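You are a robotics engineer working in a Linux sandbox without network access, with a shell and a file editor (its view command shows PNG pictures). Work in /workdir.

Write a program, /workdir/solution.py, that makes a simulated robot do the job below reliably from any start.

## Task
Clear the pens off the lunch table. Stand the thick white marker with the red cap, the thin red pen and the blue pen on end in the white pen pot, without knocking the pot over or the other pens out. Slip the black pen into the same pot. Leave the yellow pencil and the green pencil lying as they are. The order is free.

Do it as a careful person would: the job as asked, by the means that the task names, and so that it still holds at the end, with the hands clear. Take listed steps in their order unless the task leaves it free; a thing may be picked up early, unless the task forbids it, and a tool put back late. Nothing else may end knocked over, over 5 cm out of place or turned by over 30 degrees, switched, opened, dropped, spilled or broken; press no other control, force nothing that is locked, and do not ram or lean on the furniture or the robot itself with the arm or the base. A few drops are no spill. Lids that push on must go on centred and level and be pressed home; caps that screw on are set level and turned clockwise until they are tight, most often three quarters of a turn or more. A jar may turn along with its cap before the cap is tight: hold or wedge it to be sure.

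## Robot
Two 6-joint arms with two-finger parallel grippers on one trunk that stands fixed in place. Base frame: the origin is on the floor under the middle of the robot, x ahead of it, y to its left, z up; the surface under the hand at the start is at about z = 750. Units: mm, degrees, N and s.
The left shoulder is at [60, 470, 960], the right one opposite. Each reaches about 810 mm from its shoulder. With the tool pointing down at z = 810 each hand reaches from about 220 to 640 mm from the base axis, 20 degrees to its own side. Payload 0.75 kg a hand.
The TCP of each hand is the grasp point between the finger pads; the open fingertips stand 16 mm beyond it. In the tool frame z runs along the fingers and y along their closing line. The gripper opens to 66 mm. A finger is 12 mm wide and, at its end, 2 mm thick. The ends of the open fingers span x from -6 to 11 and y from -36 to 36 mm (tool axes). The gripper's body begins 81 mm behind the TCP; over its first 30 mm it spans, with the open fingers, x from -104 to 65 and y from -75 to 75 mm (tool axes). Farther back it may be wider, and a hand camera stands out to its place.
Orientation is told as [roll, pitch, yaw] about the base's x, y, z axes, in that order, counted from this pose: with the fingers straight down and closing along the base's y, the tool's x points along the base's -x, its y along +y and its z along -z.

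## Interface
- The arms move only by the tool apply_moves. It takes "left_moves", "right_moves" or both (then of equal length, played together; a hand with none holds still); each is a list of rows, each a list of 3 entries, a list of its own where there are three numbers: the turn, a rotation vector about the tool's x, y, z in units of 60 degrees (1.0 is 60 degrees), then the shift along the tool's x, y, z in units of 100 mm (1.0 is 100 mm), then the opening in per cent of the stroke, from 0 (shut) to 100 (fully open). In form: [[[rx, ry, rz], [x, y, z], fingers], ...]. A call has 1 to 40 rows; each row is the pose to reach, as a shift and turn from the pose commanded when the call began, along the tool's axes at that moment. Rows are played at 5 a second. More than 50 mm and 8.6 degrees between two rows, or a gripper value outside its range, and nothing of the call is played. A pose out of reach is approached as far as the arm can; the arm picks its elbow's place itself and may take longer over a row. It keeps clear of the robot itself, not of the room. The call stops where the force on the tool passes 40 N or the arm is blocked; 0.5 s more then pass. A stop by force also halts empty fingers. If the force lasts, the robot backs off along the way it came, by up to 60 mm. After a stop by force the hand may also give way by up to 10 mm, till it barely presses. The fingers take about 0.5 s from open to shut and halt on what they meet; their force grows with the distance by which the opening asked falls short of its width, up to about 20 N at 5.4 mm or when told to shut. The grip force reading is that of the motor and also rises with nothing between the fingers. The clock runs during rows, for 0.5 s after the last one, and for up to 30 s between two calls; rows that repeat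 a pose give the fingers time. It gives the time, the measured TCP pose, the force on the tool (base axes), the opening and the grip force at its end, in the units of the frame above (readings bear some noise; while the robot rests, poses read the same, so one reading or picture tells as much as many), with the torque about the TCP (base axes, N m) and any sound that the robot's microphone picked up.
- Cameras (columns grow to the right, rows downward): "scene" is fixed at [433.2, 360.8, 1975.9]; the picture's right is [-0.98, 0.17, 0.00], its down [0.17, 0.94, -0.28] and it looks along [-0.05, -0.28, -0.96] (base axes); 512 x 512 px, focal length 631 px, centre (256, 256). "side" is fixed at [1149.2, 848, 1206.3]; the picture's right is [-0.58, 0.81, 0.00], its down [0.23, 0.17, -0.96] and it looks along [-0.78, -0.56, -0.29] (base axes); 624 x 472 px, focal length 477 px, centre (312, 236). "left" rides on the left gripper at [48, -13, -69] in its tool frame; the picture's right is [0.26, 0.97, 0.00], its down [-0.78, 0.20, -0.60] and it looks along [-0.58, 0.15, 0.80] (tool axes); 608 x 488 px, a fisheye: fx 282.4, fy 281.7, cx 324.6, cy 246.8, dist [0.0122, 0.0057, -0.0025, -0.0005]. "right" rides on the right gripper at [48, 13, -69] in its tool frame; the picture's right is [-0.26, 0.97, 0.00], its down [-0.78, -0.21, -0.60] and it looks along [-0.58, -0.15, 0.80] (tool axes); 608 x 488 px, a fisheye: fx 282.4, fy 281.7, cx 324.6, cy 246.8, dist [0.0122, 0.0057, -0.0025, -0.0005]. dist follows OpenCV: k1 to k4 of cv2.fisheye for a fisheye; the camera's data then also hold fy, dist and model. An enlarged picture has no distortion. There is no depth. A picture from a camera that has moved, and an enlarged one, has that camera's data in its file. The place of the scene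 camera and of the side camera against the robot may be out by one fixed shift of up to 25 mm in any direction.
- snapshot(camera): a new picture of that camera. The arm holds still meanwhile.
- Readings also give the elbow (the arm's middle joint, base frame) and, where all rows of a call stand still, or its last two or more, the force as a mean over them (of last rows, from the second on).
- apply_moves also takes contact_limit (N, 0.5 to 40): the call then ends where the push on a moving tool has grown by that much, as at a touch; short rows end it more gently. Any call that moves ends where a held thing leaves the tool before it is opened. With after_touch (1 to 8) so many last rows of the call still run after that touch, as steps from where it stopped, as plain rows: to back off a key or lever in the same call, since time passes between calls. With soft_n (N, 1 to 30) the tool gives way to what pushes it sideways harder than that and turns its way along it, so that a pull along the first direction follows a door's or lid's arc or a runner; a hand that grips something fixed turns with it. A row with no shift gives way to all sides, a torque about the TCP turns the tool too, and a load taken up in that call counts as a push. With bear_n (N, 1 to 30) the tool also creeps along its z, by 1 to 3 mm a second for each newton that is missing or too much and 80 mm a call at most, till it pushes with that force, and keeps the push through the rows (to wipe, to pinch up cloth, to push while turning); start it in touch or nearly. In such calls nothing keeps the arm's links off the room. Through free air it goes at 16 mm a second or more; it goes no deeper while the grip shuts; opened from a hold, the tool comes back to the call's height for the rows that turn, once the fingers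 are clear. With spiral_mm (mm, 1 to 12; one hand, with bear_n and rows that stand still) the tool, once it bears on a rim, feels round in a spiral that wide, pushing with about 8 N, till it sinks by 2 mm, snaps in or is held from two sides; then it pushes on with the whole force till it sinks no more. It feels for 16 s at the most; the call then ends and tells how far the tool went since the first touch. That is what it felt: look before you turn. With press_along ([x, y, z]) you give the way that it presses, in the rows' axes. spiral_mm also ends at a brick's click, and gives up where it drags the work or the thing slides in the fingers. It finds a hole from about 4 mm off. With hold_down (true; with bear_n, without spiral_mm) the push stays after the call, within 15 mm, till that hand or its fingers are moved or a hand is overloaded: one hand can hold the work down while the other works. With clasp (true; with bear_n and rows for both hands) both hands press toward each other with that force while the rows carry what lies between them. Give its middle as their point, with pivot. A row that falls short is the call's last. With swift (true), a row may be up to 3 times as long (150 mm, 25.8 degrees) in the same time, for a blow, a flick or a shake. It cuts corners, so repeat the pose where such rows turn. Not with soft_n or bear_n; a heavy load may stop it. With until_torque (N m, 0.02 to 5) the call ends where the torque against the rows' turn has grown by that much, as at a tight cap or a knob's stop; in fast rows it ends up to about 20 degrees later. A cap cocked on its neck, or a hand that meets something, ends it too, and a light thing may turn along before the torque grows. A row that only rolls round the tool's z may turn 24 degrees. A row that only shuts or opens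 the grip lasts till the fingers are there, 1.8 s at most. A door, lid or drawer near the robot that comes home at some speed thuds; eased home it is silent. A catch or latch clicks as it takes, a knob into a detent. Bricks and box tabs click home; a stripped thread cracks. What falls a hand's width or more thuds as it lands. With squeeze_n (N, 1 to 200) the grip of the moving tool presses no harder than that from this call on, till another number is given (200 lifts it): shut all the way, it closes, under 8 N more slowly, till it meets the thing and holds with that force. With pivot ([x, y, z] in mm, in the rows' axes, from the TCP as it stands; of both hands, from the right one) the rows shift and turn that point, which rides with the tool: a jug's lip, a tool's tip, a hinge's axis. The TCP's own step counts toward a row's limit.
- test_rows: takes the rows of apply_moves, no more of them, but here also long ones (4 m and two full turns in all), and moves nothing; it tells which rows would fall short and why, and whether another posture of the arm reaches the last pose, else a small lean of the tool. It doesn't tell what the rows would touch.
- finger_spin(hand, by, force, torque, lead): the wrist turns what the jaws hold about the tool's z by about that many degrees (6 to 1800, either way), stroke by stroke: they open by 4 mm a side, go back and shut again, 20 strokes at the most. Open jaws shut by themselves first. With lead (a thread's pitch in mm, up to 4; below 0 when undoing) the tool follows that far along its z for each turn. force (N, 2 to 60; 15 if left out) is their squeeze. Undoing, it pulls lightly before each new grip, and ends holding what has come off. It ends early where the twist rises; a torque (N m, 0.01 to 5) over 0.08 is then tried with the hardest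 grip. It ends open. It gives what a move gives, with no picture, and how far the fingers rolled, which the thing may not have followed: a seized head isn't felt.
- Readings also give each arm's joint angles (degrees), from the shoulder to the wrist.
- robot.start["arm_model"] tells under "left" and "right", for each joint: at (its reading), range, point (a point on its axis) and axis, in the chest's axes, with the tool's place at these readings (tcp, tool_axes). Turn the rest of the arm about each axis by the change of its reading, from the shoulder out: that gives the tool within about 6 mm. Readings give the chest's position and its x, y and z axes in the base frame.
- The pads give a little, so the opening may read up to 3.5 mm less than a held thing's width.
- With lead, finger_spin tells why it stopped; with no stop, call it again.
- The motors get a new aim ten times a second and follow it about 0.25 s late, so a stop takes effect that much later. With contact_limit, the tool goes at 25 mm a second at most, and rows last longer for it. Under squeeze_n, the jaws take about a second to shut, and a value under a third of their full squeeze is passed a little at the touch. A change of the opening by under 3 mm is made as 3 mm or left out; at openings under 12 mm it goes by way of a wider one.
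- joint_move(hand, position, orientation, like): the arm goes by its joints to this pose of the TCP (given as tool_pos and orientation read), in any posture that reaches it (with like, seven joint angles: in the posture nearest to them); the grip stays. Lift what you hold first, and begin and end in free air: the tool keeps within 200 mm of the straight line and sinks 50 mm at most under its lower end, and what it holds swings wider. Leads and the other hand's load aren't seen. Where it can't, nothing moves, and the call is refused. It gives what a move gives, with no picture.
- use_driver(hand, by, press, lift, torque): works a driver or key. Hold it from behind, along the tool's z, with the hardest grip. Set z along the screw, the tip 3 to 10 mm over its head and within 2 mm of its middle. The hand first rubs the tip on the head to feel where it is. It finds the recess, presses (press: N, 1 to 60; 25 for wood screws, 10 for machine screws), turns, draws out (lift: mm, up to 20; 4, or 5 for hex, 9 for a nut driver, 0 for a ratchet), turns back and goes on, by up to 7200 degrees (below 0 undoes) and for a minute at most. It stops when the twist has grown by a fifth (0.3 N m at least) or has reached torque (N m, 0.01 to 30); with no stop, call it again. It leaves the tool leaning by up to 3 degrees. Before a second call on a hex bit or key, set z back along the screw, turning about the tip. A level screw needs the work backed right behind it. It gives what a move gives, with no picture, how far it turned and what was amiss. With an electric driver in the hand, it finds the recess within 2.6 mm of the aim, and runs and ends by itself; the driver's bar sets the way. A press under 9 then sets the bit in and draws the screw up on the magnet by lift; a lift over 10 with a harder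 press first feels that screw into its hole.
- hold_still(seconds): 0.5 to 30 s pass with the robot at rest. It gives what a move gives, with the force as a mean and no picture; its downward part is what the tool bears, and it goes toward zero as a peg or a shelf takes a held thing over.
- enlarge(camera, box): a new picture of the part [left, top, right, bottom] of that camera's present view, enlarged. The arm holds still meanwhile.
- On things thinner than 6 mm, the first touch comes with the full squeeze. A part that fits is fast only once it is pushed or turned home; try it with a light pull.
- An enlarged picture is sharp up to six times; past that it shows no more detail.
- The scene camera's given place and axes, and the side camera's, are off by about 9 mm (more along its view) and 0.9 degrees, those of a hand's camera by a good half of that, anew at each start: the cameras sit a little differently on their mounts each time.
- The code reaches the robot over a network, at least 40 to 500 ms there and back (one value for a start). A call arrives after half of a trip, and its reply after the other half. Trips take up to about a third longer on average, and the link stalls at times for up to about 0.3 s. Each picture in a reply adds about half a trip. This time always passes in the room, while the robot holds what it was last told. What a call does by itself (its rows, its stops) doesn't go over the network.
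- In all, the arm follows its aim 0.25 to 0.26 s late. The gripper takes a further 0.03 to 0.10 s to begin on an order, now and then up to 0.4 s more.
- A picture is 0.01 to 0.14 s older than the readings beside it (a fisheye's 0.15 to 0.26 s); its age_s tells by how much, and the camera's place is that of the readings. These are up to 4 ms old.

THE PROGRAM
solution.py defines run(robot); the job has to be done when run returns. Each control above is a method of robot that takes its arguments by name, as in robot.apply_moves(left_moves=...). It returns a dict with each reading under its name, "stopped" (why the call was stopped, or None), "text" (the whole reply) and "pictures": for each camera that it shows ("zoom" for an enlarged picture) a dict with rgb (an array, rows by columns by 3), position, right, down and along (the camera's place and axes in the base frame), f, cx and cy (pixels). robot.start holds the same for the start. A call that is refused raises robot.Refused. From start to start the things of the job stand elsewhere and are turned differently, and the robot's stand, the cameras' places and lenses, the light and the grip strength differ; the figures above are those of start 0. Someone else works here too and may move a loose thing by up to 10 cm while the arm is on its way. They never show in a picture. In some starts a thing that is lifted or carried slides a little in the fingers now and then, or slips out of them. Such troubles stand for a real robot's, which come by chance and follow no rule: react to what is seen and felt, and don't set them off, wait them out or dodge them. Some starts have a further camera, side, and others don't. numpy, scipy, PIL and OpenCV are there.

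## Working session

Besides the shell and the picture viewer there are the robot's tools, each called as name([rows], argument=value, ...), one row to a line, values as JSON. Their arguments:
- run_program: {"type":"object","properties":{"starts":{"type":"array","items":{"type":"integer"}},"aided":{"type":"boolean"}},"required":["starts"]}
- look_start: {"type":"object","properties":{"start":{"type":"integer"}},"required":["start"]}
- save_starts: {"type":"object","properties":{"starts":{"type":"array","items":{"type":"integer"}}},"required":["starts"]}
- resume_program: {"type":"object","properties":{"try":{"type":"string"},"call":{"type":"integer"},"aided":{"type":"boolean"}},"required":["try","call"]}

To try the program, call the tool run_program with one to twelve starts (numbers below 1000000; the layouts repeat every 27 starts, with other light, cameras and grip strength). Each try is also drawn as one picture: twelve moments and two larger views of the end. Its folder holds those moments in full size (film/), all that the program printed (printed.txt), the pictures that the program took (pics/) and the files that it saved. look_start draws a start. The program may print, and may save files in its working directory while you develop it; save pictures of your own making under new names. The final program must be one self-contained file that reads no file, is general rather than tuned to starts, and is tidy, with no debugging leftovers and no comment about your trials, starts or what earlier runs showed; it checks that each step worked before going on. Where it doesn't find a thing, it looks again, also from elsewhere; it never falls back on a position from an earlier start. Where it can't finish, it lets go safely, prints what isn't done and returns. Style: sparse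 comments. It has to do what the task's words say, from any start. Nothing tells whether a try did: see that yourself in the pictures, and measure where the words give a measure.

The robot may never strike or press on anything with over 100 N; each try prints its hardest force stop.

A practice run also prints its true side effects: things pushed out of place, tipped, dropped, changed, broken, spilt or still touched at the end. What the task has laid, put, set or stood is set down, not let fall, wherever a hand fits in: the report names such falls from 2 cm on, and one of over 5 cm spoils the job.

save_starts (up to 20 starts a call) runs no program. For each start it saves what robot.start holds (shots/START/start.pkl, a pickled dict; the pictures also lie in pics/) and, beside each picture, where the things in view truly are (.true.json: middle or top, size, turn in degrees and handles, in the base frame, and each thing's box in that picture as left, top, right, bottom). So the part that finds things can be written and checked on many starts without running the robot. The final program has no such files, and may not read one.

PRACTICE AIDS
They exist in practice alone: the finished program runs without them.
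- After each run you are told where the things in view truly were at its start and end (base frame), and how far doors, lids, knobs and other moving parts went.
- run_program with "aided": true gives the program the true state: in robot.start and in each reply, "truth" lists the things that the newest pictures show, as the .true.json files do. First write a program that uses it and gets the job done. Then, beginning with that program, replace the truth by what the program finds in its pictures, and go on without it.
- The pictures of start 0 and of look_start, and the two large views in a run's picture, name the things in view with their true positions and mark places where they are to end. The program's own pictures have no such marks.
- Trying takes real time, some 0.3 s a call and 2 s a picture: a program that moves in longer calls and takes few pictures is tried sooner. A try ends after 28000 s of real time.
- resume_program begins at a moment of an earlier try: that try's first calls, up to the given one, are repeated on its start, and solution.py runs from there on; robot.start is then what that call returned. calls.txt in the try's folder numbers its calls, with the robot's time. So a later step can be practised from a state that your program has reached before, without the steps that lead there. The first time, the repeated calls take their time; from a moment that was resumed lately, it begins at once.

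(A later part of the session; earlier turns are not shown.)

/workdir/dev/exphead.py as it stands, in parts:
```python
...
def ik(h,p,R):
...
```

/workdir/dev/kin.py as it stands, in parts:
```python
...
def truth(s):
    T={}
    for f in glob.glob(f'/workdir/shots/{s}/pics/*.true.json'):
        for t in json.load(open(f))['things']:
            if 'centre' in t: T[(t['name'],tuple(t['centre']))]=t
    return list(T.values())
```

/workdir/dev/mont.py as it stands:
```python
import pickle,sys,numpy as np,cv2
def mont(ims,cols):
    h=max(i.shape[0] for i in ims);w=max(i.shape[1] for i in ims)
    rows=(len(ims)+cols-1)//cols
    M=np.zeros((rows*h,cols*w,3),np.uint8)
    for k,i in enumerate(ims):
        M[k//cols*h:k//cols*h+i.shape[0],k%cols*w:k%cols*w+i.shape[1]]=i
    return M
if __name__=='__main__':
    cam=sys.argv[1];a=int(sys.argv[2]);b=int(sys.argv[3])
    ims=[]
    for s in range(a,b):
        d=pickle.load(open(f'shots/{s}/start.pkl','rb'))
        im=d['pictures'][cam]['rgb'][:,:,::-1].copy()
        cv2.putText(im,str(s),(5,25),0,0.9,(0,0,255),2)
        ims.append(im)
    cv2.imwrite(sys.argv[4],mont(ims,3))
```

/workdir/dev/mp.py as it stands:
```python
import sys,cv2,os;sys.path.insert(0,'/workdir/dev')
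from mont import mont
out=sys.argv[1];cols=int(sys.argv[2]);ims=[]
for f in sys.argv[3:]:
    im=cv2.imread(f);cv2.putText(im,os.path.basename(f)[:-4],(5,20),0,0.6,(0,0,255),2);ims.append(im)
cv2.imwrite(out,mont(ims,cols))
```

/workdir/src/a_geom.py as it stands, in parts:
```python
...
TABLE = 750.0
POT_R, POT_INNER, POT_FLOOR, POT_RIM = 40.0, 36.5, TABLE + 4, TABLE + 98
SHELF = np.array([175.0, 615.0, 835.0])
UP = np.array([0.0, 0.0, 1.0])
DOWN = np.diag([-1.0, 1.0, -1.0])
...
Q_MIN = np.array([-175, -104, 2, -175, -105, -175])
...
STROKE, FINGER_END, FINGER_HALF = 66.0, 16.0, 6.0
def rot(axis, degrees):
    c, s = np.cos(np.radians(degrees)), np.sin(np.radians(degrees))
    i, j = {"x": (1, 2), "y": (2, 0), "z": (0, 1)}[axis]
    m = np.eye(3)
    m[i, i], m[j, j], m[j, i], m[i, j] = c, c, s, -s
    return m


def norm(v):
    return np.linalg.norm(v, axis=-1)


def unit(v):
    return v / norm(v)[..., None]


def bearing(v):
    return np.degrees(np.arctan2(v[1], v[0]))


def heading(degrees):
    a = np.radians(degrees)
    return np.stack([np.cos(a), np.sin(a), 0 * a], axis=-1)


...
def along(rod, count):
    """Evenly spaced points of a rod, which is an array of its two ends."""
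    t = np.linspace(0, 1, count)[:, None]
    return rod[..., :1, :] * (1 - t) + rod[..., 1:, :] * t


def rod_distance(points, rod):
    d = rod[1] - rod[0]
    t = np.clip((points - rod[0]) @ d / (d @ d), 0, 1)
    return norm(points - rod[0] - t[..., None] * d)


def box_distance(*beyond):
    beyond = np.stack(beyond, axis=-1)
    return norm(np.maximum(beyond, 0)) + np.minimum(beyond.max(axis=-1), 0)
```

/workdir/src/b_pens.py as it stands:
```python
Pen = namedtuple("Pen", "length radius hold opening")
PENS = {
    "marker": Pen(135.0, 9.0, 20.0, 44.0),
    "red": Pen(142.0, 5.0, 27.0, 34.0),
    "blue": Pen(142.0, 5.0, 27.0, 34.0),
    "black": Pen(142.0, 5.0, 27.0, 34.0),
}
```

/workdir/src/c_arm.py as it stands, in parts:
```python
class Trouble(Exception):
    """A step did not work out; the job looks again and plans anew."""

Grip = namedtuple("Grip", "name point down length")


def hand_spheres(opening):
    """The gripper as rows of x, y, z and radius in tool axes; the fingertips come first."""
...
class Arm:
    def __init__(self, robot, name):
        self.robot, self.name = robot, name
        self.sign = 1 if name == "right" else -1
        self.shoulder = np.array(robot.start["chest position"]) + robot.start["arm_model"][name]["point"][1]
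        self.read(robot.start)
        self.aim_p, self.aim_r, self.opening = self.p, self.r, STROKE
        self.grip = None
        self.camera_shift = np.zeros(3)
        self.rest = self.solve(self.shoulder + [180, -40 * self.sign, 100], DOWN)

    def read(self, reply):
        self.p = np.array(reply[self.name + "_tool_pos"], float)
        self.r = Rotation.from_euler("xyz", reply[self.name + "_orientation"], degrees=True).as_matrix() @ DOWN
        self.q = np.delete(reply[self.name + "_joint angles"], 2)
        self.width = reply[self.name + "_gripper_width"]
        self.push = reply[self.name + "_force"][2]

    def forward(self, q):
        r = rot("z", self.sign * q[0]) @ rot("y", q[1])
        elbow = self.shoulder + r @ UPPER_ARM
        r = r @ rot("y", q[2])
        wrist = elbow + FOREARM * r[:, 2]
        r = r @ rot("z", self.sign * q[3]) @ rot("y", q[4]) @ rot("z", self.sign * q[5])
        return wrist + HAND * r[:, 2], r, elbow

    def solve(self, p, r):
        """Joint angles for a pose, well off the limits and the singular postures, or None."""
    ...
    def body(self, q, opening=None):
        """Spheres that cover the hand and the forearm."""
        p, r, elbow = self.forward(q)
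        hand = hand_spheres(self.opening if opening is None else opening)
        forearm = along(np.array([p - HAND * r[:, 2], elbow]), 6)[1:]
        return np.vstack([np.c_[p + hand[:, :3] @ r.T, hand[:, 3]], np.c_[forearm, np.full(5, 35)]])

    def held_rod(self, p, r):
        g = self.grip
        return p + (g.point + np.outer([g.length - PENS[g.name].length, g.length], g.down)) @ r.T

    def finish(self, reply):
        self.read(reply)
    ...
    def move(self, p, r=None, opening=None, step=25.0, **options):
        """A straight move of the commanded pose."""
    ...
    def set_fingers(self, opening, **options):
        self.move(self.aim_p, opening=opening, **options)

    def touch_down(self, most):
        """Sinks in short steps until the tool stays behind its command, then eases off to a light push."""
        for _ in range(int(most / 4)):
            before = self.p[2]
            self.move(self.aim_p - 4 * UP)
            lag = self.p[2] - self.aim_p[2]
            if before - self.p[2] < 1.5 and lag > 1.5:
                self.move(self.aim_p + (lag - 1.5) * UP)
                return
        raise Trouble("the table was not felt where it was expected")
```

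View /workdir/dev/m0.png

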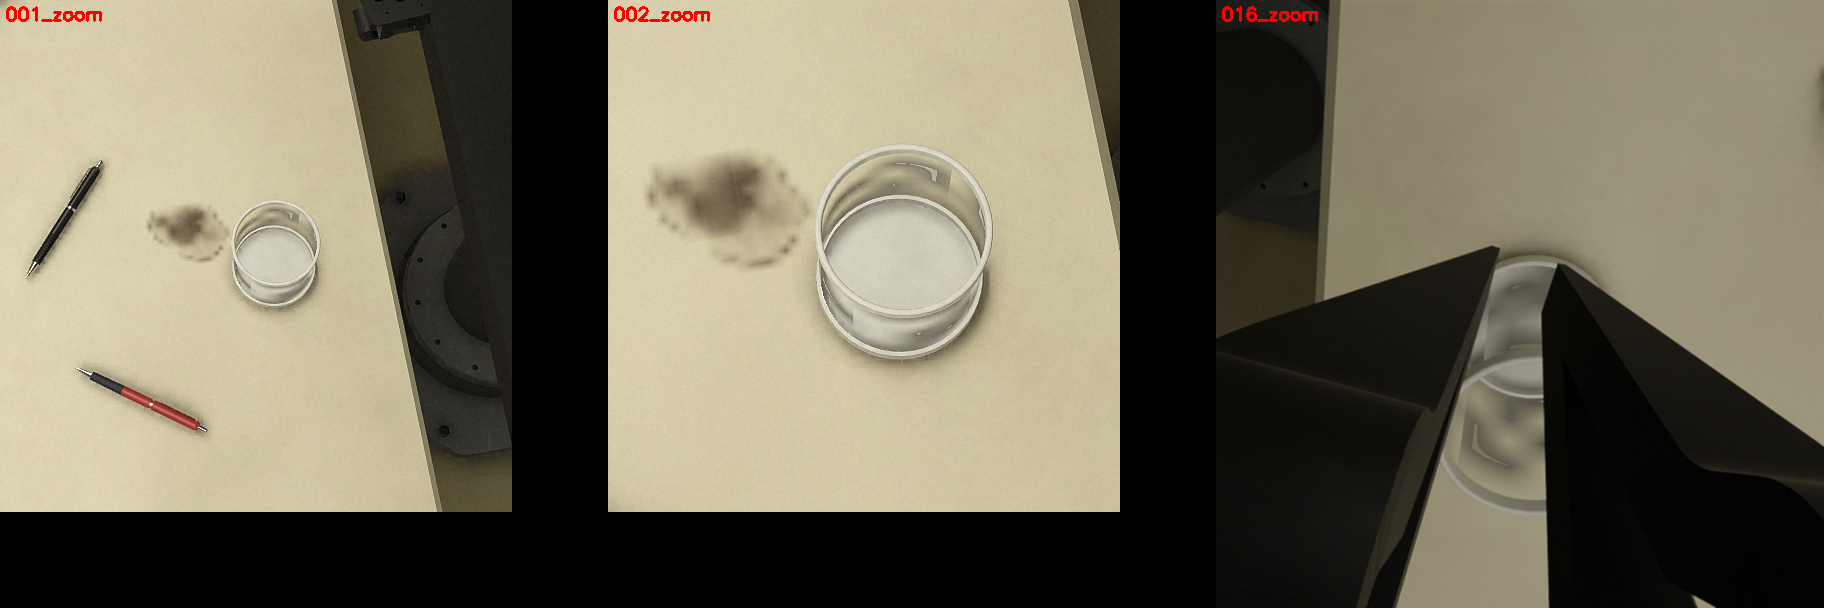

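```bash
cd /workdir; python - <<'E'
import re
s=open('src/c_arm.py').read()
s=s.replace('''Grip = namedtuple("Grip", "name point down length")
''','''Grip = namedtuple("Grip", "name rod foot down")
''')
s=s.replace('''    def held_rod(self, p, r):
        g = self.grip
        return p + (g.point + np.outer([g.length - PENS[g.name].length, g.length], g.down)) @ r.T

''','')
s=s.replace('''        """Spheres that cover the hand and the forearm."""
        p, r, elbow = self.forward(q)
        hand = hand_spheres(self.opening if opening is None else opening)
''','''        """Spheres that cover the hand, the pen that it holds and the forearm."""
        p, r, elbow = self.forward(q)
        hand = hand_spheres(self.opening if opening is None else opening)
        if self.grip and opening is None:
            hand = np.vstack([hand, np.c_[along(self.grip.rod, 8), np.full(8, PENS[self.grip.name].radius)]])
''')
s=s.replace('''        self.camera_shift = np.zeros(3)
''','''        camera = robot.start["pictures"][name]
        self.mount = self.r.T @ (camera["position"] - self.p), camera_axes(camera) @ self.r
''')
open('src/c_arm.py','w').write(s)
s=open('src/a_geom.py').read()
s+='''def camera_axes(picture):
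    return np.array([picture["right"], picture["down"], picture["along"]], float)


'''
open('src/a_geom.py','w').write(s)
E
cat > src/d_plan.py <<'E'
Style = namedtuple("Style", "end distance tilt roll flip")
Grasp = namedtuple("Grasp", "cost arm p r grip style")
Insertion = namedtuple("Insertion", "cost r entry foot")
HOVER, READY, LEAN = 120.0, 75.0, 10.0


def grasp_pose(name, rod, style):
    """Pose and grip that take a lying pen at a distance from one end, with the fingertips on the table."""
    radius, way = PENS[name].radius, unit(rod[1 - style.end] - rod[style.end])
    r = rot("z", bearing(way)) @ rot("x", style.roll) @ rot("y", -style.tilt) @ DOWN @ rot("z", 180 * style.flip)
    tilt, roll = np.radians(np.abs([style.tilt, style.roll]))
    depth = (radius * (1 - np.sin(roll)) / np.cos(roll) - FINGER_HALF * np.sin(tilt)) / np.cos(tilt)
    p = rod[style.end] + style.distance * way - (FINGER_END - depth) * r[:, 2]
    held = (rod - p) @ r
    return p, r, Grip(name, held, held[1 - style.end], r.T @ way)


def on_clip(name, style):
    return name != "marker" and style.end == 1


def upright(down, azimuth, lean):
    """Tool axes that point a held pen down, its top leaning away from the hand."""
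    tilt = np.degrees(np.arctan2(down[2], -down[0]))
    return rot("z", azimuth) @ rot("y", tilt + lean - 90) @ rot("z", 180) @ DOWN


def gap_between(a, b):
    return (norm(a[:, None, :3] - b[:, :3]) - a[:, None, 3] - b[:, 3]).min()


class World:
    """What is known about the table, in the base frame, and the plans that follow from it."""

    def __init__(self):
        self.pot = None
        self.lying = {}
        self.potted = {}
        self.room = None

    def clearance(self, spheres, skip=None, on_table=False):
        p, radius = spheres[:, :3], spheres[:, 3]
        gaps = [p[:, 2] - TABLE, box_distance(p[:, 0] - SHELF[0], np.abs(p[:, 1]) - SHELF[1], p[:, 2] - SHELF[2]) - 10]
        if on_table:
            gaps[0][:8] = np.inf
        if self.pot is not None:
            gaps.append(box_distance(norm(p[:, :2] - self.pot[:2]) - POT_R, p[:, 2] - POT_RIM))
        gaps += [rod_distance(p, rod) - PENS[name].radius
                 for name, rod in {**self.lying, **self.potted}.items() if name != skip]
        return (np.min(gaps, axis=0) - radius).min()

    def route(self, arm, goal, other):
        """Postures that lead to a goal in free air, coming down on it from above."""
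        obstacle = other.body(other.q)

        def gap(q):
            spheres = arm.body(q)
            return min(self.clearance(spheres), gap_between(spheres, obstacle) - 15)

        def raised(q, degrees):
            return np.maximum(q - [0, degrees, 0, 0, 0, 0], Q_MIN + 4)

        routes = []
        for detour, up, down in product(([], [arm.rest]), (0, 10, 25), (5, 15, 30)):
            stops = [raised(arm.q, up)] + detour + [raised(goal, down)]
            legs = [along(np.array(leg), int(np.abs(leg[1] - leg[0]).max() / 4) + 2) for leg in zip(stops, stops[1:])]
            routes.append((min(gap(q) for leg in legs for q in leg), stops[up == 0:] + [goal]))
            if routes[-1][0] > 50:
                break
        least, stops = max(routes, key=lambda route: route[0])
        if least < 20:
            raise Trouble(f"no free way for the {arm.name} arm")
        return stops

    def grasps(self, arm, name, rod, styles):
        """Feasible grasps of a lying pen, best first."""
        found = []
        for style in (Style(*style) for style in styles):
            p, r, grip = grasp_pose(name, rod, style)
            postures = [arm.solve(p + h * UP, r) for h in (-6, 50, HOVER)]
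            if any(q is None for q in postures):
                continue
            gap = min(self.clearance(arm.body(q, PENS[name].opening), name, True) for q in postures[:2])
            if gap > 10:
                cost = abs(style.tilt - 20) / 10 + (style.roll / 8) ** 2 + style.flip + 3 * on_clip(name, style)
                cost += max(0, 30 - gap) / 4 + max(0, 50 - postures[0][2]) / 6
                found.append(Grasp(cost, arm, p, r, grip, style))
        return sorted(found, key=lambda g: g.cost)

    def end_grasps(self, arm, name, rod):
        """Grasps near an end, from which the pen can go straight into the pot."""
        styles = product((0, 1), [PENS[name].hold], (20, 10, 27, 0), (0, -8, 8, -15, 15, -22, 22), [0])
        found, fits = self.grasps(arm, name, rod, styles), {}
        for g in found:
            if g.style.tilt not in fits:
                fits[g.style.tilt] = bool(self.approaches(arm, g.grip))
        return [g for g in found if fits[g.style.tilt]]

    def shifting_grasps(self, arm, name, rod):
        styles = product((0, 1), (55, 30), (10, 20, 0, -10, -20, 30, -30), (0, -8, 8, -15, 15, -22, 22, -28, 28), (0, 1))
        return self.grasps(arm, name, rod, [s for s in styles if s[2] * (1 - 2 * s[4]) >= -20])

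    def approaches(self, arm, grip):
        """Tool axes, with a cost, in which the arm can lower a held pen into the pot."""
        found = []
        outward = bearing(self.pot - arm.shoulder)
        for swing, lean in product((-95, -80, -65, -50, -35, -22, 22, 35, 50, 65, 80, 95), (LEAN, 4)):
            r = upright(grip.down, outward + swing, lean)
            offset = r @ grip.foot - 20 * heading(outward)
            postures = [arm.solve(self.pot + (z - TABLE) * UP - offset, r)
                        for z in (POT_FLOOR - 5, POT_RIM, POT_RIM + READY + 10)]
            if any(q is None for q in postures):
                continue
            spheres = arm.body(postures[0], 20)
            shelf = box_distance(spheres[:, 0] - SHELF[0] - 40, spheres[:, 2] - SHELF[2]) - spheres[:, 3]
            if shelf.min() > 15:
                found.append((max(0, 40 - min(q[4] for q in postures)) / 8 + abs(swing) / 40 + (LEAN - lean) / 3, r))
        return found

    def insertion(self, grip, approaches):
        """The line into the pot, counted from its base, that keeps farthest from its wall and the pens in it."""
        radius, best = PENS[grip.name].radius, None
        grid = np.array(list(product(np.arange(-24, 25, 3.0), repeat=2)))
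        hand = hand_spheres(2 * radius + 12)[:12]
        for cost, r in approaches:
            down = r @ grip.down
            entry = self.pot + np.c_[grid, np.full(len(grid), POT_RIM - TABLE)]
            foot = entry + down * (POT_RIM - POT_FLOOR) / -down[2]
            line = along(np.stack([entry - down * 45, foot], axis=1), 15)
            entry_gap = POT_INNER - radius - norm(grid)
            foot_gap = POT_INNER - radius - norm(foot[:, :2] - self.pot[:2])
            costs = cost + (np.maximum(0, 30 - entry_gap) / 8) ** 2 + (np.maximum(0, 15 - foot_gap) / 5) ** 2
            fingers = foot[:, None] + (hand[:, :3] - grip.foot) @ r.T
            weight = np.interp(line[..., 2], [POT_FLOOR, POT_RIM], [0.4, 1])
            for name, rod in self.potted.items():
                gap = rod_distance(line, rod) - radius - PENS[name].radius
                costs += (weight * (np.maximum(0, 12 - gap) / 4) ** 2).max(axis=1)
                gap = rod_distance(fingers, rod) - hand[:, 3] - PENS[name].radius
                costs += (np.maximum(0, 15 - gap.min(axis=1)) / 4) ** 2
            k = costs.argmin()
            if best is None or costs[k] < best.cost:
                best = Insertion(costs[k], r, entry[k] - self.pot, foot[k] - self.pot)
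        return best

    def relay(self, grasp, arms):
        """The pose that lays a pen down in a free place, turned so that an arm can take it by its end."""
        name, carrier = grasp.grip.name, grasp.arm
        pen = PENS[name]
        handy = Style(0, pen.hold, 20, 0, 0)
        takers = [arm for arm in arms if self.approaches(arm, grasp_pose(name, self.lying[name], handy)[2])]
        options = []
        for x, y, taker, swing in product(range(300, 621, 25), range(-250, 251, 25), takers, (0, -35, 35, -70, 70)):
            middle = np.array([x, y, TABLE + pen.radius])
            rod = middle + np.outer([-0.5, 0.5], heading(bearing(middle - taker.shoulder) + swing)) * pen.length
            points = along(rod, 5)
            room, pot = self.room(points).min(), norm(points[:, :2] - self.pot[:2]).min()
            if room > 35 and pot > 110:
                reach = max(norm(middle - taker.shoulder) - 580, norm(middle - carrier.shoulder) - 540, 0)
                cost = max(0, 70 - room) / 10 + max(0, 170 - pot) / 20 + abs(swing) / 50 + reach / 30
                options.append((cost + norm(middle - grasp.p) / 300, len(options), taker, rod))
        for _, _, taker, rod in sorted(options)[:400]:
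            laid = self.grasps(carrier, name, rod, [grasp.style._replace(roll=0)])
            if laid and any(g.cost < 2.5 for g in self.grasps(taker, name, rod, [handy])):
                return laid[0]
        return None

    def plan(self, name, arms):
        """A grasp for a lying pen and, if it first has to be shifted, the pose to lay it down in."""
        rod = self.lying[name]
        direct = min((g for arm in arms for g in self.end_grasps(arm, name, rod)), key=lambda g: g.cost, default=None)
        if direct is None or direct.cost > 6:
            shifts = sorted((g for arm in arms for g in self.shifting_grasps(arm, name, rod)), key=lambda g: g.cost)
            for grasp in shifts[:6]:
                if direct is None or grasp.cost + 4 < direct.cost:
                    laid = self.relay(grasp, arms)
                    if laid:
                        return grasp, laid
        return direct, None

    def viewpoints(self, arm, target, other):
        """Two postures from which the arm's camera sees a target from different sides, past the other hand."""
        found, obstacle = [], other.body(other.q)
        for swing in range(-45, 46, 15):
            azimuth = bearing(target - arm.shoulder) + swing
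            r = rot("z", azimuth) @ rot("y", -35) @ DOWN
            for distance in (340, 400, 460, 520):
                eye = target - distance * (0.8 * heading(azimuth) - 0.6 * UP)
                q = arm.solve(eye - r @ arm.mount[0], r)
                sight = np.c_[along(np.array([eye, 0.7 * target + 0.3 * eye]), 8), np.zeros(8)]
                if q is not None and gap_between(arm.body(q), obstacle) > 70 and gap_between(sight, obstacle) > 30:
                    found.append(q)
                    break
        if not found:
            raise Trouble(f"the {arm.name} arm has no view of the pot")
        return sorted([found[0], found[-1]], key=lambda q: np.abs(q - arm.q).max())


E
cat > dev/plantest.py <<'E'
import sys,pickle,time,types,numpy as np
sys.path.insert(0,'dev');import kin
src=''.join(open(f'src/{f}.py').read() for f in('a_geom','b_pens','c_arm','d_plan'));exec(src)
for s in range(27):
    st=pickle.load(open(f'shots/{s}/start.pkl','rb'));rb=types.SimpleNamespace(start=st)
    arms=[Arm(rb,'left'),Arm(rb,'right')];w=World();T=kin.truth(s)
    w.pot=np.array([t for t in T if t['name']=='pen pot'][0]['centre']);w.pot[2]=750
    P=[t for t in T if t['name']=='marker pen']+sorted([t for t in T if t['name']=='pen'],key=lambda t:-t['centre'][1])
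    for n,t in zip(('marker','red','black','blue'),P):
        w.lying[n]=np.array(t['centre'])+np.outer([.5,-.5],heading(t['yaw']))*PENS[n].length
    o=f'{s:2d}';t0=time.time()
    for n,rod in w.lying.items():
        w.room=lambda p:np.min([rod_distance(p,r) for m,r in w.lying.items() if m!=n],0)
        g,l=w.plan(n,arms)
        o+=f' | {"RELAY " if l else ""}{g.arm.name[0]} {tuple(int(x) for x in g.style)} {g.cost:.1f}' if g else ' | NONE'
    print(o,round(time.time()-t0,1))
E
python dev/plantest.py
```

```text
 0 | l (0, 20, 20, 0, 0) 0.0 | l (1, 27, 20, 0, 0) 3.0 | r (1, 27, 20, 0, 0) 3.0 | r (0, 27, 20, 0, 0) 0.0 0.1
 1 | l (1, 20, 20, 0, 0) 0.0 | l (0, 27, 20, 0, 0) 0.0 | r (0, 27, 20, 0, 0) 0.0 | r (1, 27, 20, 8, 0) 5.2 0.2
 2 | l (1, 20, 20, 0, 0) 0.0 | l (0, 27, 0, 0, 0) 2.0 | RELAY r (1, 30, 20, 22, 0) 11.4 | RELAY r (0, 55, 20, 0, 0) 0.0 0.6
 3 | l (0, 20, 10, 0, 0) 1.0 | l (0, 27, 20, 0, 0) 0.0 | r (0, 27, 20, 0, 0) 0.0 | r (0, 27, 20, 0, 0) 0.0 0.2
 4 | l (1, 20, 20, 0, 0) 0.0 | l (1, 27, 10, 8, 0) 6.5 | l (1, 27, 20, 0, 0) 3.0 | l (0, 27, 10, 0, 0) 1.0 0.4
 5 | l (1, 20, 20, 0, 0) 0.0 | l (0, 27, 20, 0, 0) 0.0 | r (0, 27, 10, 0, 0) 1.0 | r (0, 27, 10, 0, 0) 1.0 0.1
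 6 | l (1, 20, 20, 0, 0) 0.0 | NONE | r (0, 27, 20, 0, 0) 0.0 | r (0, 27, 20, -8, 0) 1.0 0.2
 7 | l (1, 20, 20, 8, 0) 1.0 | l (1, 27, 20, 0, 0) 3.5 | r (0, 27, 20, 0, 0) 0.0 | r (0, 27, 10, 0, 0) 1.0 0.1
 8 | l (0, 20, 20, 0, 0) 0.2 | l (1, 27, 20, 0, 0) 3.8 | r (0, 27, 20, 0, 0) 0.0 | r (0, 27, 20, -8, 0) 2.1 0.1
 9 | l (1, 20, 20, 0, 0) 0.0 | l (0, 27, 10, -8, 0) 2.7 | r (1, 27, 20, 0, 0) 3.0 | r (0, 27, 20, 0, 0) 0.0 0.2
10 | l (0, 20, 20, 0, 0) 0.0 | l (0, 27, 0, 0, 0) 2.5 | RELAY r (1, 30, 30, 0, 0) 4.0 | RELAY r (0, 55, 10, 0, 0) 1.7 0.6
11 | l (0, 20, 20, 0, 0) 0.0 | l (1, 27, 20, 0, 0) 3.0 | l (0, 27, 20, 0, 0) 0.0 | RELAY r (0, 55, 20, 0, 0) 0.0 0.4
12 | l (0, 20, 10, 0, 0) 1.0 | r (0, 27, 20, 0, 0) 0.0 | r (1, 27, 20, -22, 0) 11.0 | r (0, 27, 20, 0, 0) 0.0 0.2
13 | l (0, 20, 20, 0, 0) 0.0 | l (0, 27, 0, 0, 0) 2.1 | r (0, 27, 20, -22, 0) 8.2 | r (0, 27, 20, 0, 0) 0.0 0.2
14 | l (0, 20, 10, 0, 0) 1.0 | l (0, 27, 20, 0, 0) 1.7 | r (0, 27, 20, 0, 0) 0.0 | r (0, 27, 20, 0, 0) 0.0 0.1
15 | l (1, 20, 20, 0, 0) 0.0 | l (0, 27, 20, 0, 0) 0.0 | r (0, 27, 10, -8, 0) 2.0 | r (0, 27, 10, 0, 0) 1.0 0.2
16 | l (1, 20, 20, 0, 0) 0.5 | l (0, 27, 10, -8, 0) 3.0 | l (0, 27, 20, 0, 0) 0.0 | RELAY r (0, 55, 20, 0, 0) 0.3 0.5
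17 | l (0, 20, 20, 0, 0) 0.4 | l (1, 27, 20, 0, 0) 3.0 | r (0, 27, 20, -8, 0) 1.8 | r (0, 27, 20, 0, 0) 0.0 0.1
18 | l (0, 20, 20, 0, 0) 0.0 | l (1, 27, 20, 8, 0) 4.0 | r (1, 27, 20, 0, 0) 3.0 | r (0, 27, 0, 0, 0) 2.0 0.2
19 | l (0, 20, 20, 0, 0) 0.0 | l (0, 27, 27, -8, 0) 1.7 | r (0, 27, 10, -15, 0) 5.1 | r (0, 27, 0, 0, 0) 2.0 0.2
20 | l (0, 20, 20, 8, 0) 1.0 | RELAY l (0, 55, -20, 0, 1) 5.0 | RELAY l (0, 55, 30, 0, 0) 2.8 | RELAY r (0, 55, 10, 0, 1) 2.5 0.8
21 | l (0, 20, 20, 0, 0) 0.0 | l (1, 27, 27, 0, 0) 4.2 | r (0, 27, 20, 0, 0) 0.0 | r (0, 27, 20, 0, 0) 0.0 0.1
22 | l (0, 20, 20, 0, 0) 0.0 | l (0, 27, 0, -15, 0) 7.3 | r (1, 27, 20, 0, 0) 3.0 | r (1, 27, 20, 0, 0) 3.0 0.2
23 | l (0, 20, 20, 8, 0) 1.0 | r (1, 27, 20, 0, 0) 3.0 | r (1, 27, 20, 0, 0) 3.0 | r (0, 27, 20, 0, 0) 0.0 0.2
24 | l (0, 20, 10, -8, 0) 2.0 | l (0, 27, 20, 0, 0) 0.7 | l (0, 27, 20, 0, 0) 0.0 | RELAY r (0, 55, -10, 0, 0) 3.0 0.4
25 | l (0, 20, 10, 0, 0) 1.0 | RELAY l (0, 55, 0, 0, 0) 2.0 | r (0, 27, 0, -15, 0) 5.5 | r (1, 27, 20, 0, 0) 3.0 0.5
26 | l (1, 20, 20, -22, 0) 8.1 | l (0, 27, 20, -8, 0) 1.0 | r (1, 27, 10, 15, 0) 8.5 | r (0, 27, 20, 0, 0) 0.0 0.3
```

```bash
cd /workdir; python - <<'E'
import sys;sys.path.insert(0,'dev');import kin
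for s in (6,2,12,13,26,22,4):
    print(s,[(t['name'][:6],t['centre'][:2],t['yaw']) for t in kin.truth(s) if 'pen' in t['name']])
E
python dev/mp.py dev/m0.png 3 shots/6/pics/000_scene.png shots/2/pics/000_scene.png shots/12/pics/000_scene.png
```

```text
6 [('marker', [638.0, 299.0], -18.0), ('pen', [609.0, 39.0], 100.0), ('pen', [636.0, -188.0], -97.0), ('pen', [447.0, -117.0], -95.0), ('pen po', [507.0, 61.0], 28.0)]
2 [('marker', [581.0, 393.0], -36.0), ('pen', [523.0, 251.0], -13.0), ('pen', [453.0, -210.0], 149.0), ('pen', [630.0, -64.0], -20.0), ('pen po', [649.0, 145.0], -177.0)]
12 [('marker', [421.0, 140.0], -12.0), ('pen', [473.0, -9.0], -114.0), ('pen', [568.0, -293.0], 173.0), ('pen', [655.0, -177.0], 100.0), ('pen po', [586.0, -19.0], 34.0)]
13 [('marker', [356.0, 268.0], -81.0), ('pen', [513.0, 182.0], -170.0), ('pen', [536.0, -258.0], 171.0), ('pen', [581.0, -27.0], -73.0), ('pen po', [402.0, 59.0], -3.0)]
26 [('marker', [680.0, 267.0], 60.0), ('pen', [567.0, 166.0], 167.0), ('pen', [478.0, -228.0], -81.0), ('pen', [604.0, -87.0], -27.0), ('pen po', [504.0, 47.0], -132.0)]
22 [('marker', [494.0, 260.0], 110.0), ('pen', [606.0, 143.0], 176.0), ('pen', [598.0, -136.0], -7.0), ('pen', [473.0, -111.0], 71.0), ('pen po', [498.0, 55.0], -83.0)]
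4 [('marker', [528.0, 338.0], -105.0), ('pen', [501.0, 241.0], 171.0), ('pen', [351.0, 16.0], 85.0), ('pen', [479.0, 47.0], 22.0), ('pen po', [466.0, 161.0], -93.0)]
```

View /workdir/dev/m0.png

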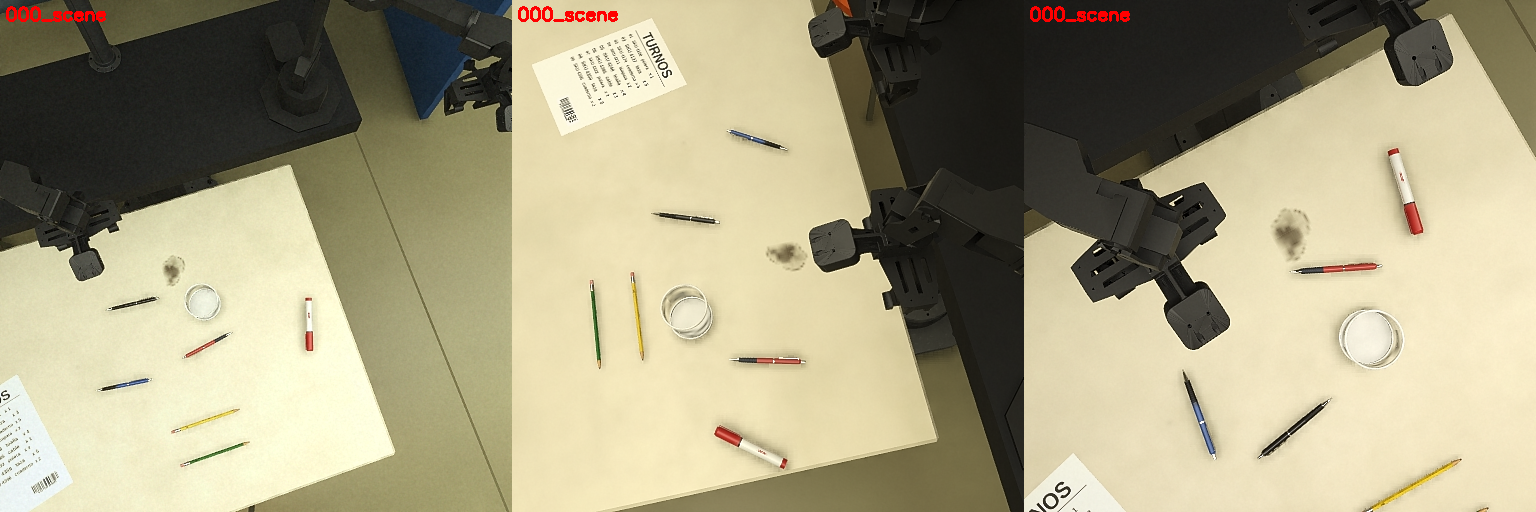

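```bash
cd /workdir; sed -i 's/\[PENS\[name\].hold\], (20, 10, 27, 0), /[PENS[name].hold], (20, 10, 28, 0, 36), /; s/(55, 30), (10, 20, 0, -10, -20, 30, -30), (0, -8/(55, 30), (10, 20, 0, -10, -20, 30, -30, 40), (0, -8/' src/d_plan.py; python dev/plantest.py | grep -E "NONE|^ ?(2|4|6|10|12|13|20|22|26) "
```

```text
 2 | l (1, 20, 20, 0, 0) 0.0 | l (0, 27, 0, 0, 0) 2.0 | RELAY r (1, 30, 20, 22, 0) 11.4 | RELAY r (0, 55, 20, 0, 0) 0.0 0.7
 4 | l (1, 20, 20, 0, 0) 0.0 | l (1, 27, 10, 8, 0) 6.5 | l (1, 27, 20, 0, 0) 3.0 | l (0, 27, 10, 0, 0) 1.0 0.4
 6 | l (1, 20, 20, 0, 0) 0.0 | NONE | r (0, 27, 20, 0, 0) 0.0 | r (0, 27, 20, -8, 0) 1.0 0.2
10 | l (0, 20, 20, 0, 0) 0.0 | l (0, 27, 0, 0, 0) 2.5 | RELAY r (1, 30, 30, 0, 0) 4.0 | RELAY r (0, 55, 10, 0, 0) 1.7 0.6
12 | l (0, 20, 10, 0, 0) 1.0 | r (0, 27, 20, 0, 0) 0.0 | r (1, 27, 20, -22, 0) 11.0 | r (0, 27, 20, 0, 0) 0.0 0.2
13 | l (0, 20, 20, 0, 0) 0.0 | l (0, 27, 0, 0, 0) 2.1 | l (1, 27, 36, 0, 0) 7.7 | r (0, 27, 20, 0, 0) 0.0 0.3
20 | l (0, 20, 20, 8, 0) 1.0 | RELAY l (0, 55, -20, 0, 1) 5.0 | RELAY l (0, 55, 30, 0, 0) 2.8 | RELAY r (0, 55, 10, 0, 1) 2.5 0.9
22 | l (0, 20, 20, 0, 0) 0.0 | l (0, 27, 0, -15, 0) 7.3 | r (1, 27, 20, 0, 0) 3.0 | r (1, 27, 20, 0, 0) 3.0 0.2
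26 | l (1, 20, 20, -22, 0) 8.1 | l (0, 27, 20, -8, 0) 1.0 | r (1, 27, 10, 15, 0) 8.5 | r (0, 27, 20, 0, 0) 0.0 0.3
```

```bash
cd /workdir; cat > dev/t1.py <<'E'
import sys,pickle,time,types,numpy as np
sys.path.insert(0,'dev');import kin
src=''.join(open(f'src/{f}.py').read() for f in('a_geom','b_pens','c_arm','d_plan'));exec(src)
np.set_printoptions(precision=0,suppress=True,linewidth=200)
s=6
st=pickle.load(open(f'shots/{s}/start.pkl','rb'));rb=types.SimpleNamespace(start=st)
arms=[Arm(rb,'left'),Arm(rb,'right')];w=World();T=kin.truth(s)
w.pot=np.array([507,61,750.]);rod=np.array([609,39,755.])+np.outer([.5,-.5],heading(100))*142
print(arms[0].shoulder)
for arm in arms:
  for end,d,tilt,roll in product((0,1),(27,),(20,30,40),(-22,-8,0,8,22)):
    p,r,g=grasp_pose('red',rod,Style(end,d,tilt,roll,0))
    q=kin.ik(arm.name,p,r);wr=p-HAND*r[:,2]
    if norm(wr-arm.shoulder)<610: print(arm.name,end,tilt,roll,round(norm(wr-arm.shoulder)),q[:1],[arm.solve(p+h*UP,r) is not None for h in(-6,50,120)],round(w.clearance(arm.body(q[0],34),None,True)) if q else None)
E
python dev/t1.py
```

```text
[ 60. 470. 960.]
left 0 20 8 595 [array([ 33.,  69.,  33.,  11.,  59., -53.])] [False, False, False] -20
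left 0 20 22 561 [array([ 36.,  59.,  56.,  -1.,  36., -47.])] [True, True, True] -26
left 0 30 0 595 [array([ 28.,  70.,  33.,  27.,  60., -62.])] [False, False, False] 2
left 0 30 8 574 [array([ 30.,  63.,  48.,  25.,  46., -66.])] [True, True, True] -4
left 0 30 22 542 [array([ 33.,  56.,  64.,  20.,  25., -68.])] [True, True, True] -9
left 0 40 -8 595 [] [False, False, False] None
left 0 40 0 577 [array([ 26.,  65.,  47.,  42.,  50., -77.])] [False, True, True] 15
left 0 40 8 558 [array([ 27.,  60.,  57.,  44.,  40., -85.])] [True, True, True] 11
left 0 40 22 528 [array([  30.,   55.,   70.,   55.,   22., -104.])] [True, True, True] 3
```

```bash
cd /workdir; python - <<'E'
s=open('src/d_plan.py').read()
s=s.replace("for h in (-6, 50, HOVER)]","for h in (0, 40, HOVER)]").replace("30, -30, 40), (0, -8","30, -30, 38, 45), (0, -8")
open('src/d_plan.py','w').write(s)
E
python dev/plantest.py | grep -E "NONE|^ ?(2|4|6|10|12|13|20|22|26) "
cat > src/e_view.py <<'E'
class View:
    """An undistorted picture with the place of its camera."""

    def __init__(self, picture):
        self.rgb = picture["rgb"]
        self.position, self.axes = np.array(picture["position"], float), camera_axes(picture)
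        self.f, self.centre = picture["f"], np.array([picture["cx"], picture["cy"]]) - 0.5

    def project(self, points):
        v = (points - self.position) @ self.axes.T
        return self.centre + self.f * v[..., :2] / np.maximum(v[..., 2:], 1)


def look(robot, camera, position, axes, points):
    """An enlarged view that takes in the given points as far as the camera sees them."""
    model = robot.start["pictures"][camera]
    v = (points - position) @ axes.T
    off_axis = np.maximum(norm(v[:, :2]), 1e-6)
    angle = np.arctan2(off_axis, v[:, 2])
    spread = np.minimum(angle, 0.85) if "dist" in model else np.tan(np.minimum(angle, 1.2))
    pixels = [model["cx"], model["cy"]] + model["f"] * v[:, :2] * (spread / off_axis)[:, None]
    size = np.array(model["rgb"].shape[1::-1])
    side = int(np.clip(np.ptp(pixels, axis=0).max(), 70, min(*size, 380)))
    corner = np.clip((pixels.min(axis=0) + pixels.max(axis=0) - side) / 2, 0, size - side).astype(int)
    reply = robot.enlarge(camera=camera, box=[*corner.tolist(), *(corner + side).tolist()])
    return View(reply["pictures"]["zoom"])


def around(points, margin):
    return (np.reshape(points, (-1, 1, 3)) + margin * np.vstack([np.eye(3), -np.eye(3)])).reshape(-1, 3)


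E
cat > src/g_job.py <<'E'
class Job:
    def __init__(self, robot):
        self.robot = robot
        self.arms = [Arm(robot, "left"), Arm(robot, "right")]
        self.world = World()
        scene = robot.start["pictures"]["scene"]
        self.scene = np.array(scene["position"], float), camera_axes(scene)
        self.scene_shift = np.zeros(3)
        self.failures = dict.fromkeys(TARGETS, 0)

    def other(self, arm):
        return self.arms[arm is self.arms[0]]

    def travel(self, arm, goal):
        if goal is None:
            raise Trouble(f"the {arm.name} arm cannot reach")
        for stop in self.world.route(arm, goal, self.other(arm)):
            start, pieces = arm.q, int(np.abs(stop - arm.q).max() / 70) + 1
            for k in range(1, pieces + 1):
                arm.swing(start + (stop - start) * k / pieces)

    def park(self, arm):
        if np.abs(arm.q - arm.rest).max() > 6:
            self.travel(arm, arm.rest)

    def scene_view(self, points):
        view = look(self.robot, "scene", self.scene[0] + self.scene_shift, self.scene[1], points)
        view.position = view.position + self.scene_shift
        return view

    def hand_view(self, arm, points):
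        self.robot.hold_still(seconds=0.5)
        return look(self.robot, arm.name, arm.p + arm.r @ arm.mount[0], arm.mount[1] @ arm.r.T, points)

    def pot_outline(self, margin):
        return around(self.world.pot + np.outer([40, 150], UP), margin)

    def pot_views(self, observer, stops):
        """Views of the pot from the given postures and from above, each brought to agree with the pot's place."""
        views = []
        for q in stops:
            if np.abs(observer.q - q).max() > 6:
                self.travel(observer, q)
            views.append(self.hand_view(observer, self.pot_outline(110)))
        views.append(self.scene_view(self.pot_outline(90)))
        return [view for view in views if align_with_pot(view, self.world.pot)]

    def survey(self):
        world = self.world
        for arm in sorted(self.arms, key=lambda a: abs(a.p[1])):
            self.park(arm)
        tiles = [self.scene_view(around([x, y, TABLE], 200)[[0, 1, 3, 4]]) for x in (360, 640) for y in (-270, 50, 370)]
        world.pot, world.lying, world.room = read_table(tiles)
        if world.pot is None:
            raise Trouble("the pot was not seen")

    def pick(self, grasp):
        arm, name, style, world = grasp.arm, grasp.grip.name, grasp.style, self.world
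        seen = rod = world.lying[name]
        arm.set_fingers(STROKE)
        self.travel(arm, arm.solve(grasp.p + HOVER * UP, grasp.r))
        for height, reach in ((55, 70), (22, 25), (8, 14)):
            rod = find_lying(self.hand_view(arm, around(rod, reach + 10)), name, rod, reach)
            if rod is None:
                raise Trouble(f"the {name} pen is not where it was seen")
            p, r, grip = grasp_pose(name, rod, style)
            if arm.solve(p, r) is None:
                self.scene_shift += (rod - seen).mean(axis=0)
                raise Trouble(f"the {name} pen lies out of reach of this grasp")
            arm.move(p + height * UP, r, opening=STROKE if height > 30 else PENS[name].opening)
        arm.touch_down(28)
        arm.set_fingers(0, squeeze_n=SQUEEZE)
        if abs(arm.width - 2 * PENS[name].radius) > 4:
            raise Trouble(f"the grip missed the {name} pen")
        arm.grip = grip
        shift = (rod - seen).mean(axis=0)
        self.scene_shift += shift
        world.move_by(shift)
        del world.lying[name]
        arm.move(p + HOVER * UP, step=15)
        arm.check_grip()

    def lay(self, laid):
        arm = laid.arm
        self.travel(arm, arm.solve(laid.p + HOVER * UP, laid.r))
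        arm.move(laid.p + 10 * UP)
        arm.check_grip()
        arm.touch_down(32)
        arm.let_go(PENS[laid.grip.name].opening)
        arm.move(laid.p + HOVER * UP)

    def measure_grip(self, arm, views):
        """Corrects where the held pen is taken to be, from views of it beside the pot."""
        name = arm.grip.name
        rod = find_held(views, name, arm.p + arm.grip.rod @ arm.r.T, arm.p)
        if rod is None:
            raise Trouble(f"the {name} pen was not seen in the hand")
        held = (rod - arm.p) @ arm.r
        low = rod[:, 2].argmin()
        arm.grip = Grip(name, held, held[low], unit(held[low] - held[1 - low]))

    def insert(self, arm):
        world, observer, name = self.world, self.other(arm), arm.grip.name
        approaches = world.approaches(arm, arm.grip)
        if not approaches:
            raise Trouble(f"the {arm.name} arm cannot reach the pot")
        plan = world.insertion(arm.grip, approaches)
        ready = world.pot + (POT_RIM - TABLE + READY) * UP - plan.r @ arm.grip.foot
        self.travel(arm, arm.solve(ready, plan.r))
        arm.check_grip()
        stops = world.viewpoints(observer, world.pot + 110 * UP, arm)
        views = self.pot_views(observer, stops)
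        world.potted = {n: find_potted(views, n, world.pot) for n in world.potted}
        self.measure_grip(arm, views)
        plan = world.insertion(arm.grip, [(0, plan.r)])
        down = plan.r @ arm.grip.down

        def lower(height, step):
            foot = world.pot + plan.foot + down * (height - POT_FLOOR) / down[2]
            arm.move(foot - plan.r @ arm.grip.foot, step=step)
            arm.check_grip()

        lower(POT_RIM + 50, 15)
        lower(POT_RIM + 15, 8)
        self.measure_grip(arm, self.pot_views(observer, stops[::-1]))
        for height in (POT_RIM - 15, POT_FLOOR + 45, POT_FLOOR + 15):
            lower(height, 6)
        self.measure_grip(arm, self.pot_views(observer, stops))
        foot = arm.p + arm.r @ arm.grip.foot
        arm.move(arm.aim_p + down * (foot[2] - POT_FLOOR - 1), step=4)
        arm.let_go(2 * PENS[name].radius + 22)
        arm.move(arm.aim_p + 70 * UP - 35 * plan.r[:, 2], step=15)
        arm.move(arm.aim_p + 40 * UP - 20 * plan.r[:, 2])
        views = self.pot_views(observer, stops[::-1])
        world.potted = {n: find_potted(views, n, world.pot) for n in [*world.potted, name]}

    def clear_one(self):
        world = self.world

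        def urgency(name):
            near_pot = rod_distance(world.pot, world.lying[name]) < 125
            return self.failures[name], not near_pot, name != "marker"

        for name in sorted((n for n in TARGETS if n in world.lying), key=urgency):
            grasp, laid = world.plan(name, self.arms)
            if grasp:
                self.failures[name] += 1
                print(name, grasp.arm.name, tuple(grasp.style), "relay" if laid else "direct")
                self.pick(grasp)
                self.failures[name] -= 1
                return self.lay(laid) if laid else self.insert(grasp.arm)
        raise Trouble("no pen can be reached")

    def recover(self):
        for arm in self.arms:
            arm.let_go(STROKE)
            if arm.p[2] < 950:
                arm.move(arm.p + 110 * UP)

    def run(self):
        for _ in range(9):
            try:
                self.survey()
                if not any(name in self.world.lying for name in TARGETS):
                    return
                self.clear_one()
            except Trouble as trouble:
                print("trouble:", trouble)
                self.recover()


def run(robot):
    Job(robot).run()
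E
python - <<'E'
s=open('/workdir/src/c_arm.py').read()
s=s.replace('''    def touch_down(self, most):''','''    def check_grip(self):
        name = self.grip.name
        if abs(self.width - 2 * PENS[name].radius) > 4:
            self.grip = None
            raise Trouble(f"the {name} pen is no longer in the hand")

    def let_go(self, opening):
        self.grip = None
        self.set_fingers(opening)

    def touch_down(self, most):''')
open('/workdir/src/c_arm.py','w').write(s)
s=open('/workdir/src/d_plan.py').read()
s=s.replace('''    def clearance(self''','''    def move_by(self, shift):
        room = self.room
        self.pot, self.room = self.pot + shift, lambda points: room(points - shift)
        self.lying = {name: rod + shift for name, rod in self.lying.items()}
        self.potted = {name: rod + shift for name, rod in self.potted.items()}

    def clearance(self''',1)
open('/workdir/src/d_plan.py','w').write(s)
s=open('/workdir/src/b_pens.py').read()
s=s.rstrip()+'\nTARGETS = ("marker", "red", "blue", "black")\nSQUEEZE = 12.0\n\n\n'
open('/workdir/src/b_pens.py','w').write(s)
E
cat > dev/rec.py <<'E'
# ---- development only: recorder ----
import pickle
LOG, TRUTH, COUNT, CALL = [], {}, [0], [0]
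_run = run


def note_truth(reply):
    things = reply.get("truth") or []
    pens = [t for t in things if t["name"] == "pen"]
    for t in things:
        if t["name"] in ("marker pen", "pen pot"):
            TRUTH[{"marker pen": "marker", "pen pot": "pot"}[t["name"]]] = t
    if "red" not in TRUTH:
        if len(pens) == 3:
            TRUTH.update(zip(("red", "black", "blue"), sorted(pens, key=lambda t: -t["centre"][1])))
        return
    from itertools import permutations
    best = min(permutations(("red", "black", "blue"), len(pens)),
               key=lambda names: sum(min(norm(np.subtract(TRUTH[n]["centre"], t["centre"])), 1e4) ** .5 for n, t in zip(names, pens)))
    TRUTH.update(zip(best, pens))


def true_rod(name, prior=None):
    t, pen = TRUTH[name], PENS[name]
    span = t["foot_top_z"][1] - t["foot_top_z"][0]
    angles = np.radians(np.arange(0, 86))
    fat = 2 * pen.radius if name == "marker" else 5
    e = angles[np.abs(pen.length * np.sin(angles) + fat * np.cos(angles) - span).argmin()] if span > 2 * pen.radius + 3 else 0
    sign = -1 if name == "marker" else 1
    rods = [np.array(t["centre"]) + np.outer([.5, -.5], sign * heading(t["yaw"]) * np.cos(e) + s * np.sin(e) * UP) * pen.length for s in (1, -1)]
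    if prior is None:
        return rods[0]
    return min(rods, key=lambda r: norm(r - prior).sum())


class Spy:
    def __init__(self, robot):
        self.robot, self.start, self.Refused = robot, robot.start, robot.Refused
        note_truth(robot.start)

    def __getattr__(self, method):
        def call(**arguments):
            reply = getattr(self.robot, method)(**arguments)
            CALL[0] += 1
            note_truth(reply)
            entry = dict(kind="call", n=CALL[0], method=method, truth=dict(TRUTH), arguments=arguments,
                         reply={k: v for k, v in reply.items() if k not in ("pictures", "truth")})
            if reply.get("pictures"):
                COUNT[0] += 1
                entry["picture"] = COUNT[0]
                for p in reply["pictures"].values():
                    p["ordinal"] = COUNT[0]
            LOG.append(entry)
            return reply
        return call


_view_init = View.__init__


def _init(self, picture):
    _view_init(self, picture)
    self.ordinal = picture.get("ordinal")


View.__init__ = _init


def _plain(x):
    if isinstance(x, View):
        return dict(view=x.ordinal, position=x.position.copy(), axes=x.axes.copy())
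    if isinstance(x, (list, tuple)):
        return [_plain(y) for y in x]
    return None if callable(x) else x


def _recorded(name):
    function = globals()[name]

    def call(*arguments):
        before = _plain(arguments)
        result = function(*arguments)
        LOG.append(dict(kind=name, n=CALL[0], arguments=before, result=_plain(result), truth=dict(TRUTH)))
        return result
    globals()[name] = call


def run(robot):
    for name in ("read_table", "align_with_pot", "find_lying", "find_held", "find_potted"):
        _recorded(name)
    try:
        _run(Spy(robot))
    finally:
        pickle.dump(LOG, open("log.pkl", "wb"))
        print("calls", CALL[0], "pictures", COUNT[0], "t", [e["reply"]["t"] for e in LOG if "t" in e.get("reply", {})][-1:])


E
cat > dev/fake.py <<'E'
# ---- development only: perception from the truth ----
LAST = {}


def read_table(tiles):
    lying = {n: true_rod(n) for n in TARGETS if TRUTH[n]["foot_top_z"][1] < 790}
    return (np.array([*TRUTH["pot"]["centre"][:2], TABLE]) + SHIFT(), {n: r + SHIFT() for n, r in lying.items()},
            lambda p: np.min([rod_distance(p, r) for r in lying.values()], 0))


def SHIFT():
    return np.zeros(3)


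def align_with_pot(view, pot):
    return norm(pot[:2] - TRUTH["pot"]["centre"][:2]) < 40


def find_lying(view, name, rod, reach):
    found = true_rod(name)
    return found if norm((found - rod).mean(axis=0)) < reach else None


def find_held(views, name, rod, tcp):
    LAST[name] = true_rod(name, rod)
    return LAST[name]


def find_potted(views, name, pot):
    rod = true_rod(name)
    return rod if (rod[0, 2] > rod[1, 2]) == (LAST[name][0, 2] > LAST[name][1, 2]) else true_rod(name, np.c_[rod[:, :2], rod[::-1, 2]])


E
cat > dev/build.sh <<'E'
#!/bin/bash
# usage: build.sh fake|rec|final
cd /workdir
parts="src/a_geom.py src/b_pens.py src/c_arm.py src/d_plan.py src/e_view.py $(ls src/f_*.py 2>/dev/null) src/g_job.py"
case $1 in
 fake) cat $parts dev/rec.py dev/fake.py > solution.py;;
 rec) cat $parts dev/rec.py > solution.py;;
 final) cat $parts > solution.py;;
esac
python -c "import ast;ast.parse(open('solution.py').read())" && wc -l solution.py
E
chmod +x dev/build.sh; dev/build.sh fake
```

```text
 2 | l (1, 20, 20, 0, 0) 0.0 | l (0, 27, 0, 0, 0) 2.0 | RELAY r (1, 30, 38, 15, 0) 10.6 | RELAY r (0, 55, 20, 0, 0) 0.0 0.6
 4 | l (1, 20, 20, 0, 0) 0.0 | l (1, 27, 10, 8, 0) 6.3 | l (1, 27, 20, 0, 0) 3.0 | l (0, 27, 10, 0, 0) 1.0 0.4
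 6 | l (1, 20, 20, 0, 0) 0.0 | RELAY l (0, 30, 45, 0, 0) 6.9 | r (0, 27, 20, 0, 0) 0.0 | r (0, 27, 20, -8, 0) 1.0 0.4
10 | l (0, 20, 20, 0, 0) 0.0 | l (0, 27, 0, 0, 0) 2.5 | RELAY r (1, 30, 30, 0, 0) 4.0 | RELAY r (0, 55, 10, 0, 0) 1.7 0.6
12 | l (0, 20, 10, 0, 0) 1.0 | r (0, 27, 20, 0, 0) 0.0 | r (1, 27, 20, -22, 0) 10.6 | r (0, 27, 20, 0, 0) 0.0 0.2
13 | l (0, 20, 20, 0, 0) 0.0 | l (0, 27, 0, 0, 0) 2.0 | l (1, 27, 36, 0, 0) 6.1 | r (0, 27, 20, 0, 0) 0.0 0.3
20 | l (0, 20, 20, 8, 0) 1.0 | RELAY l (0, 55, -20, 0, 1) 5.0 | RELAY l (0, 55, 30, 0, 0) 2.8 | RELAY r (0, 55, 10, 0, 1) 2.5 0.9
22 | l (0, 20, 20, 0, 0) 0.0 | l (0, 27, 0, -15, 0) 6.6 | r (1, 27, 20, 0, 0) 3.0 | r (1, 27, 20, 0, 0) 3.0 0.3
26 | l (1, 20, 20, -22, 0) 7.6 | l (0, 27, 20, -8, 0) 1.0 | r (1, 27, 10, 15, 0) 8.5 | r (0, 27, 20, 0, 0) 0.0 0.3
751 solution.py
```

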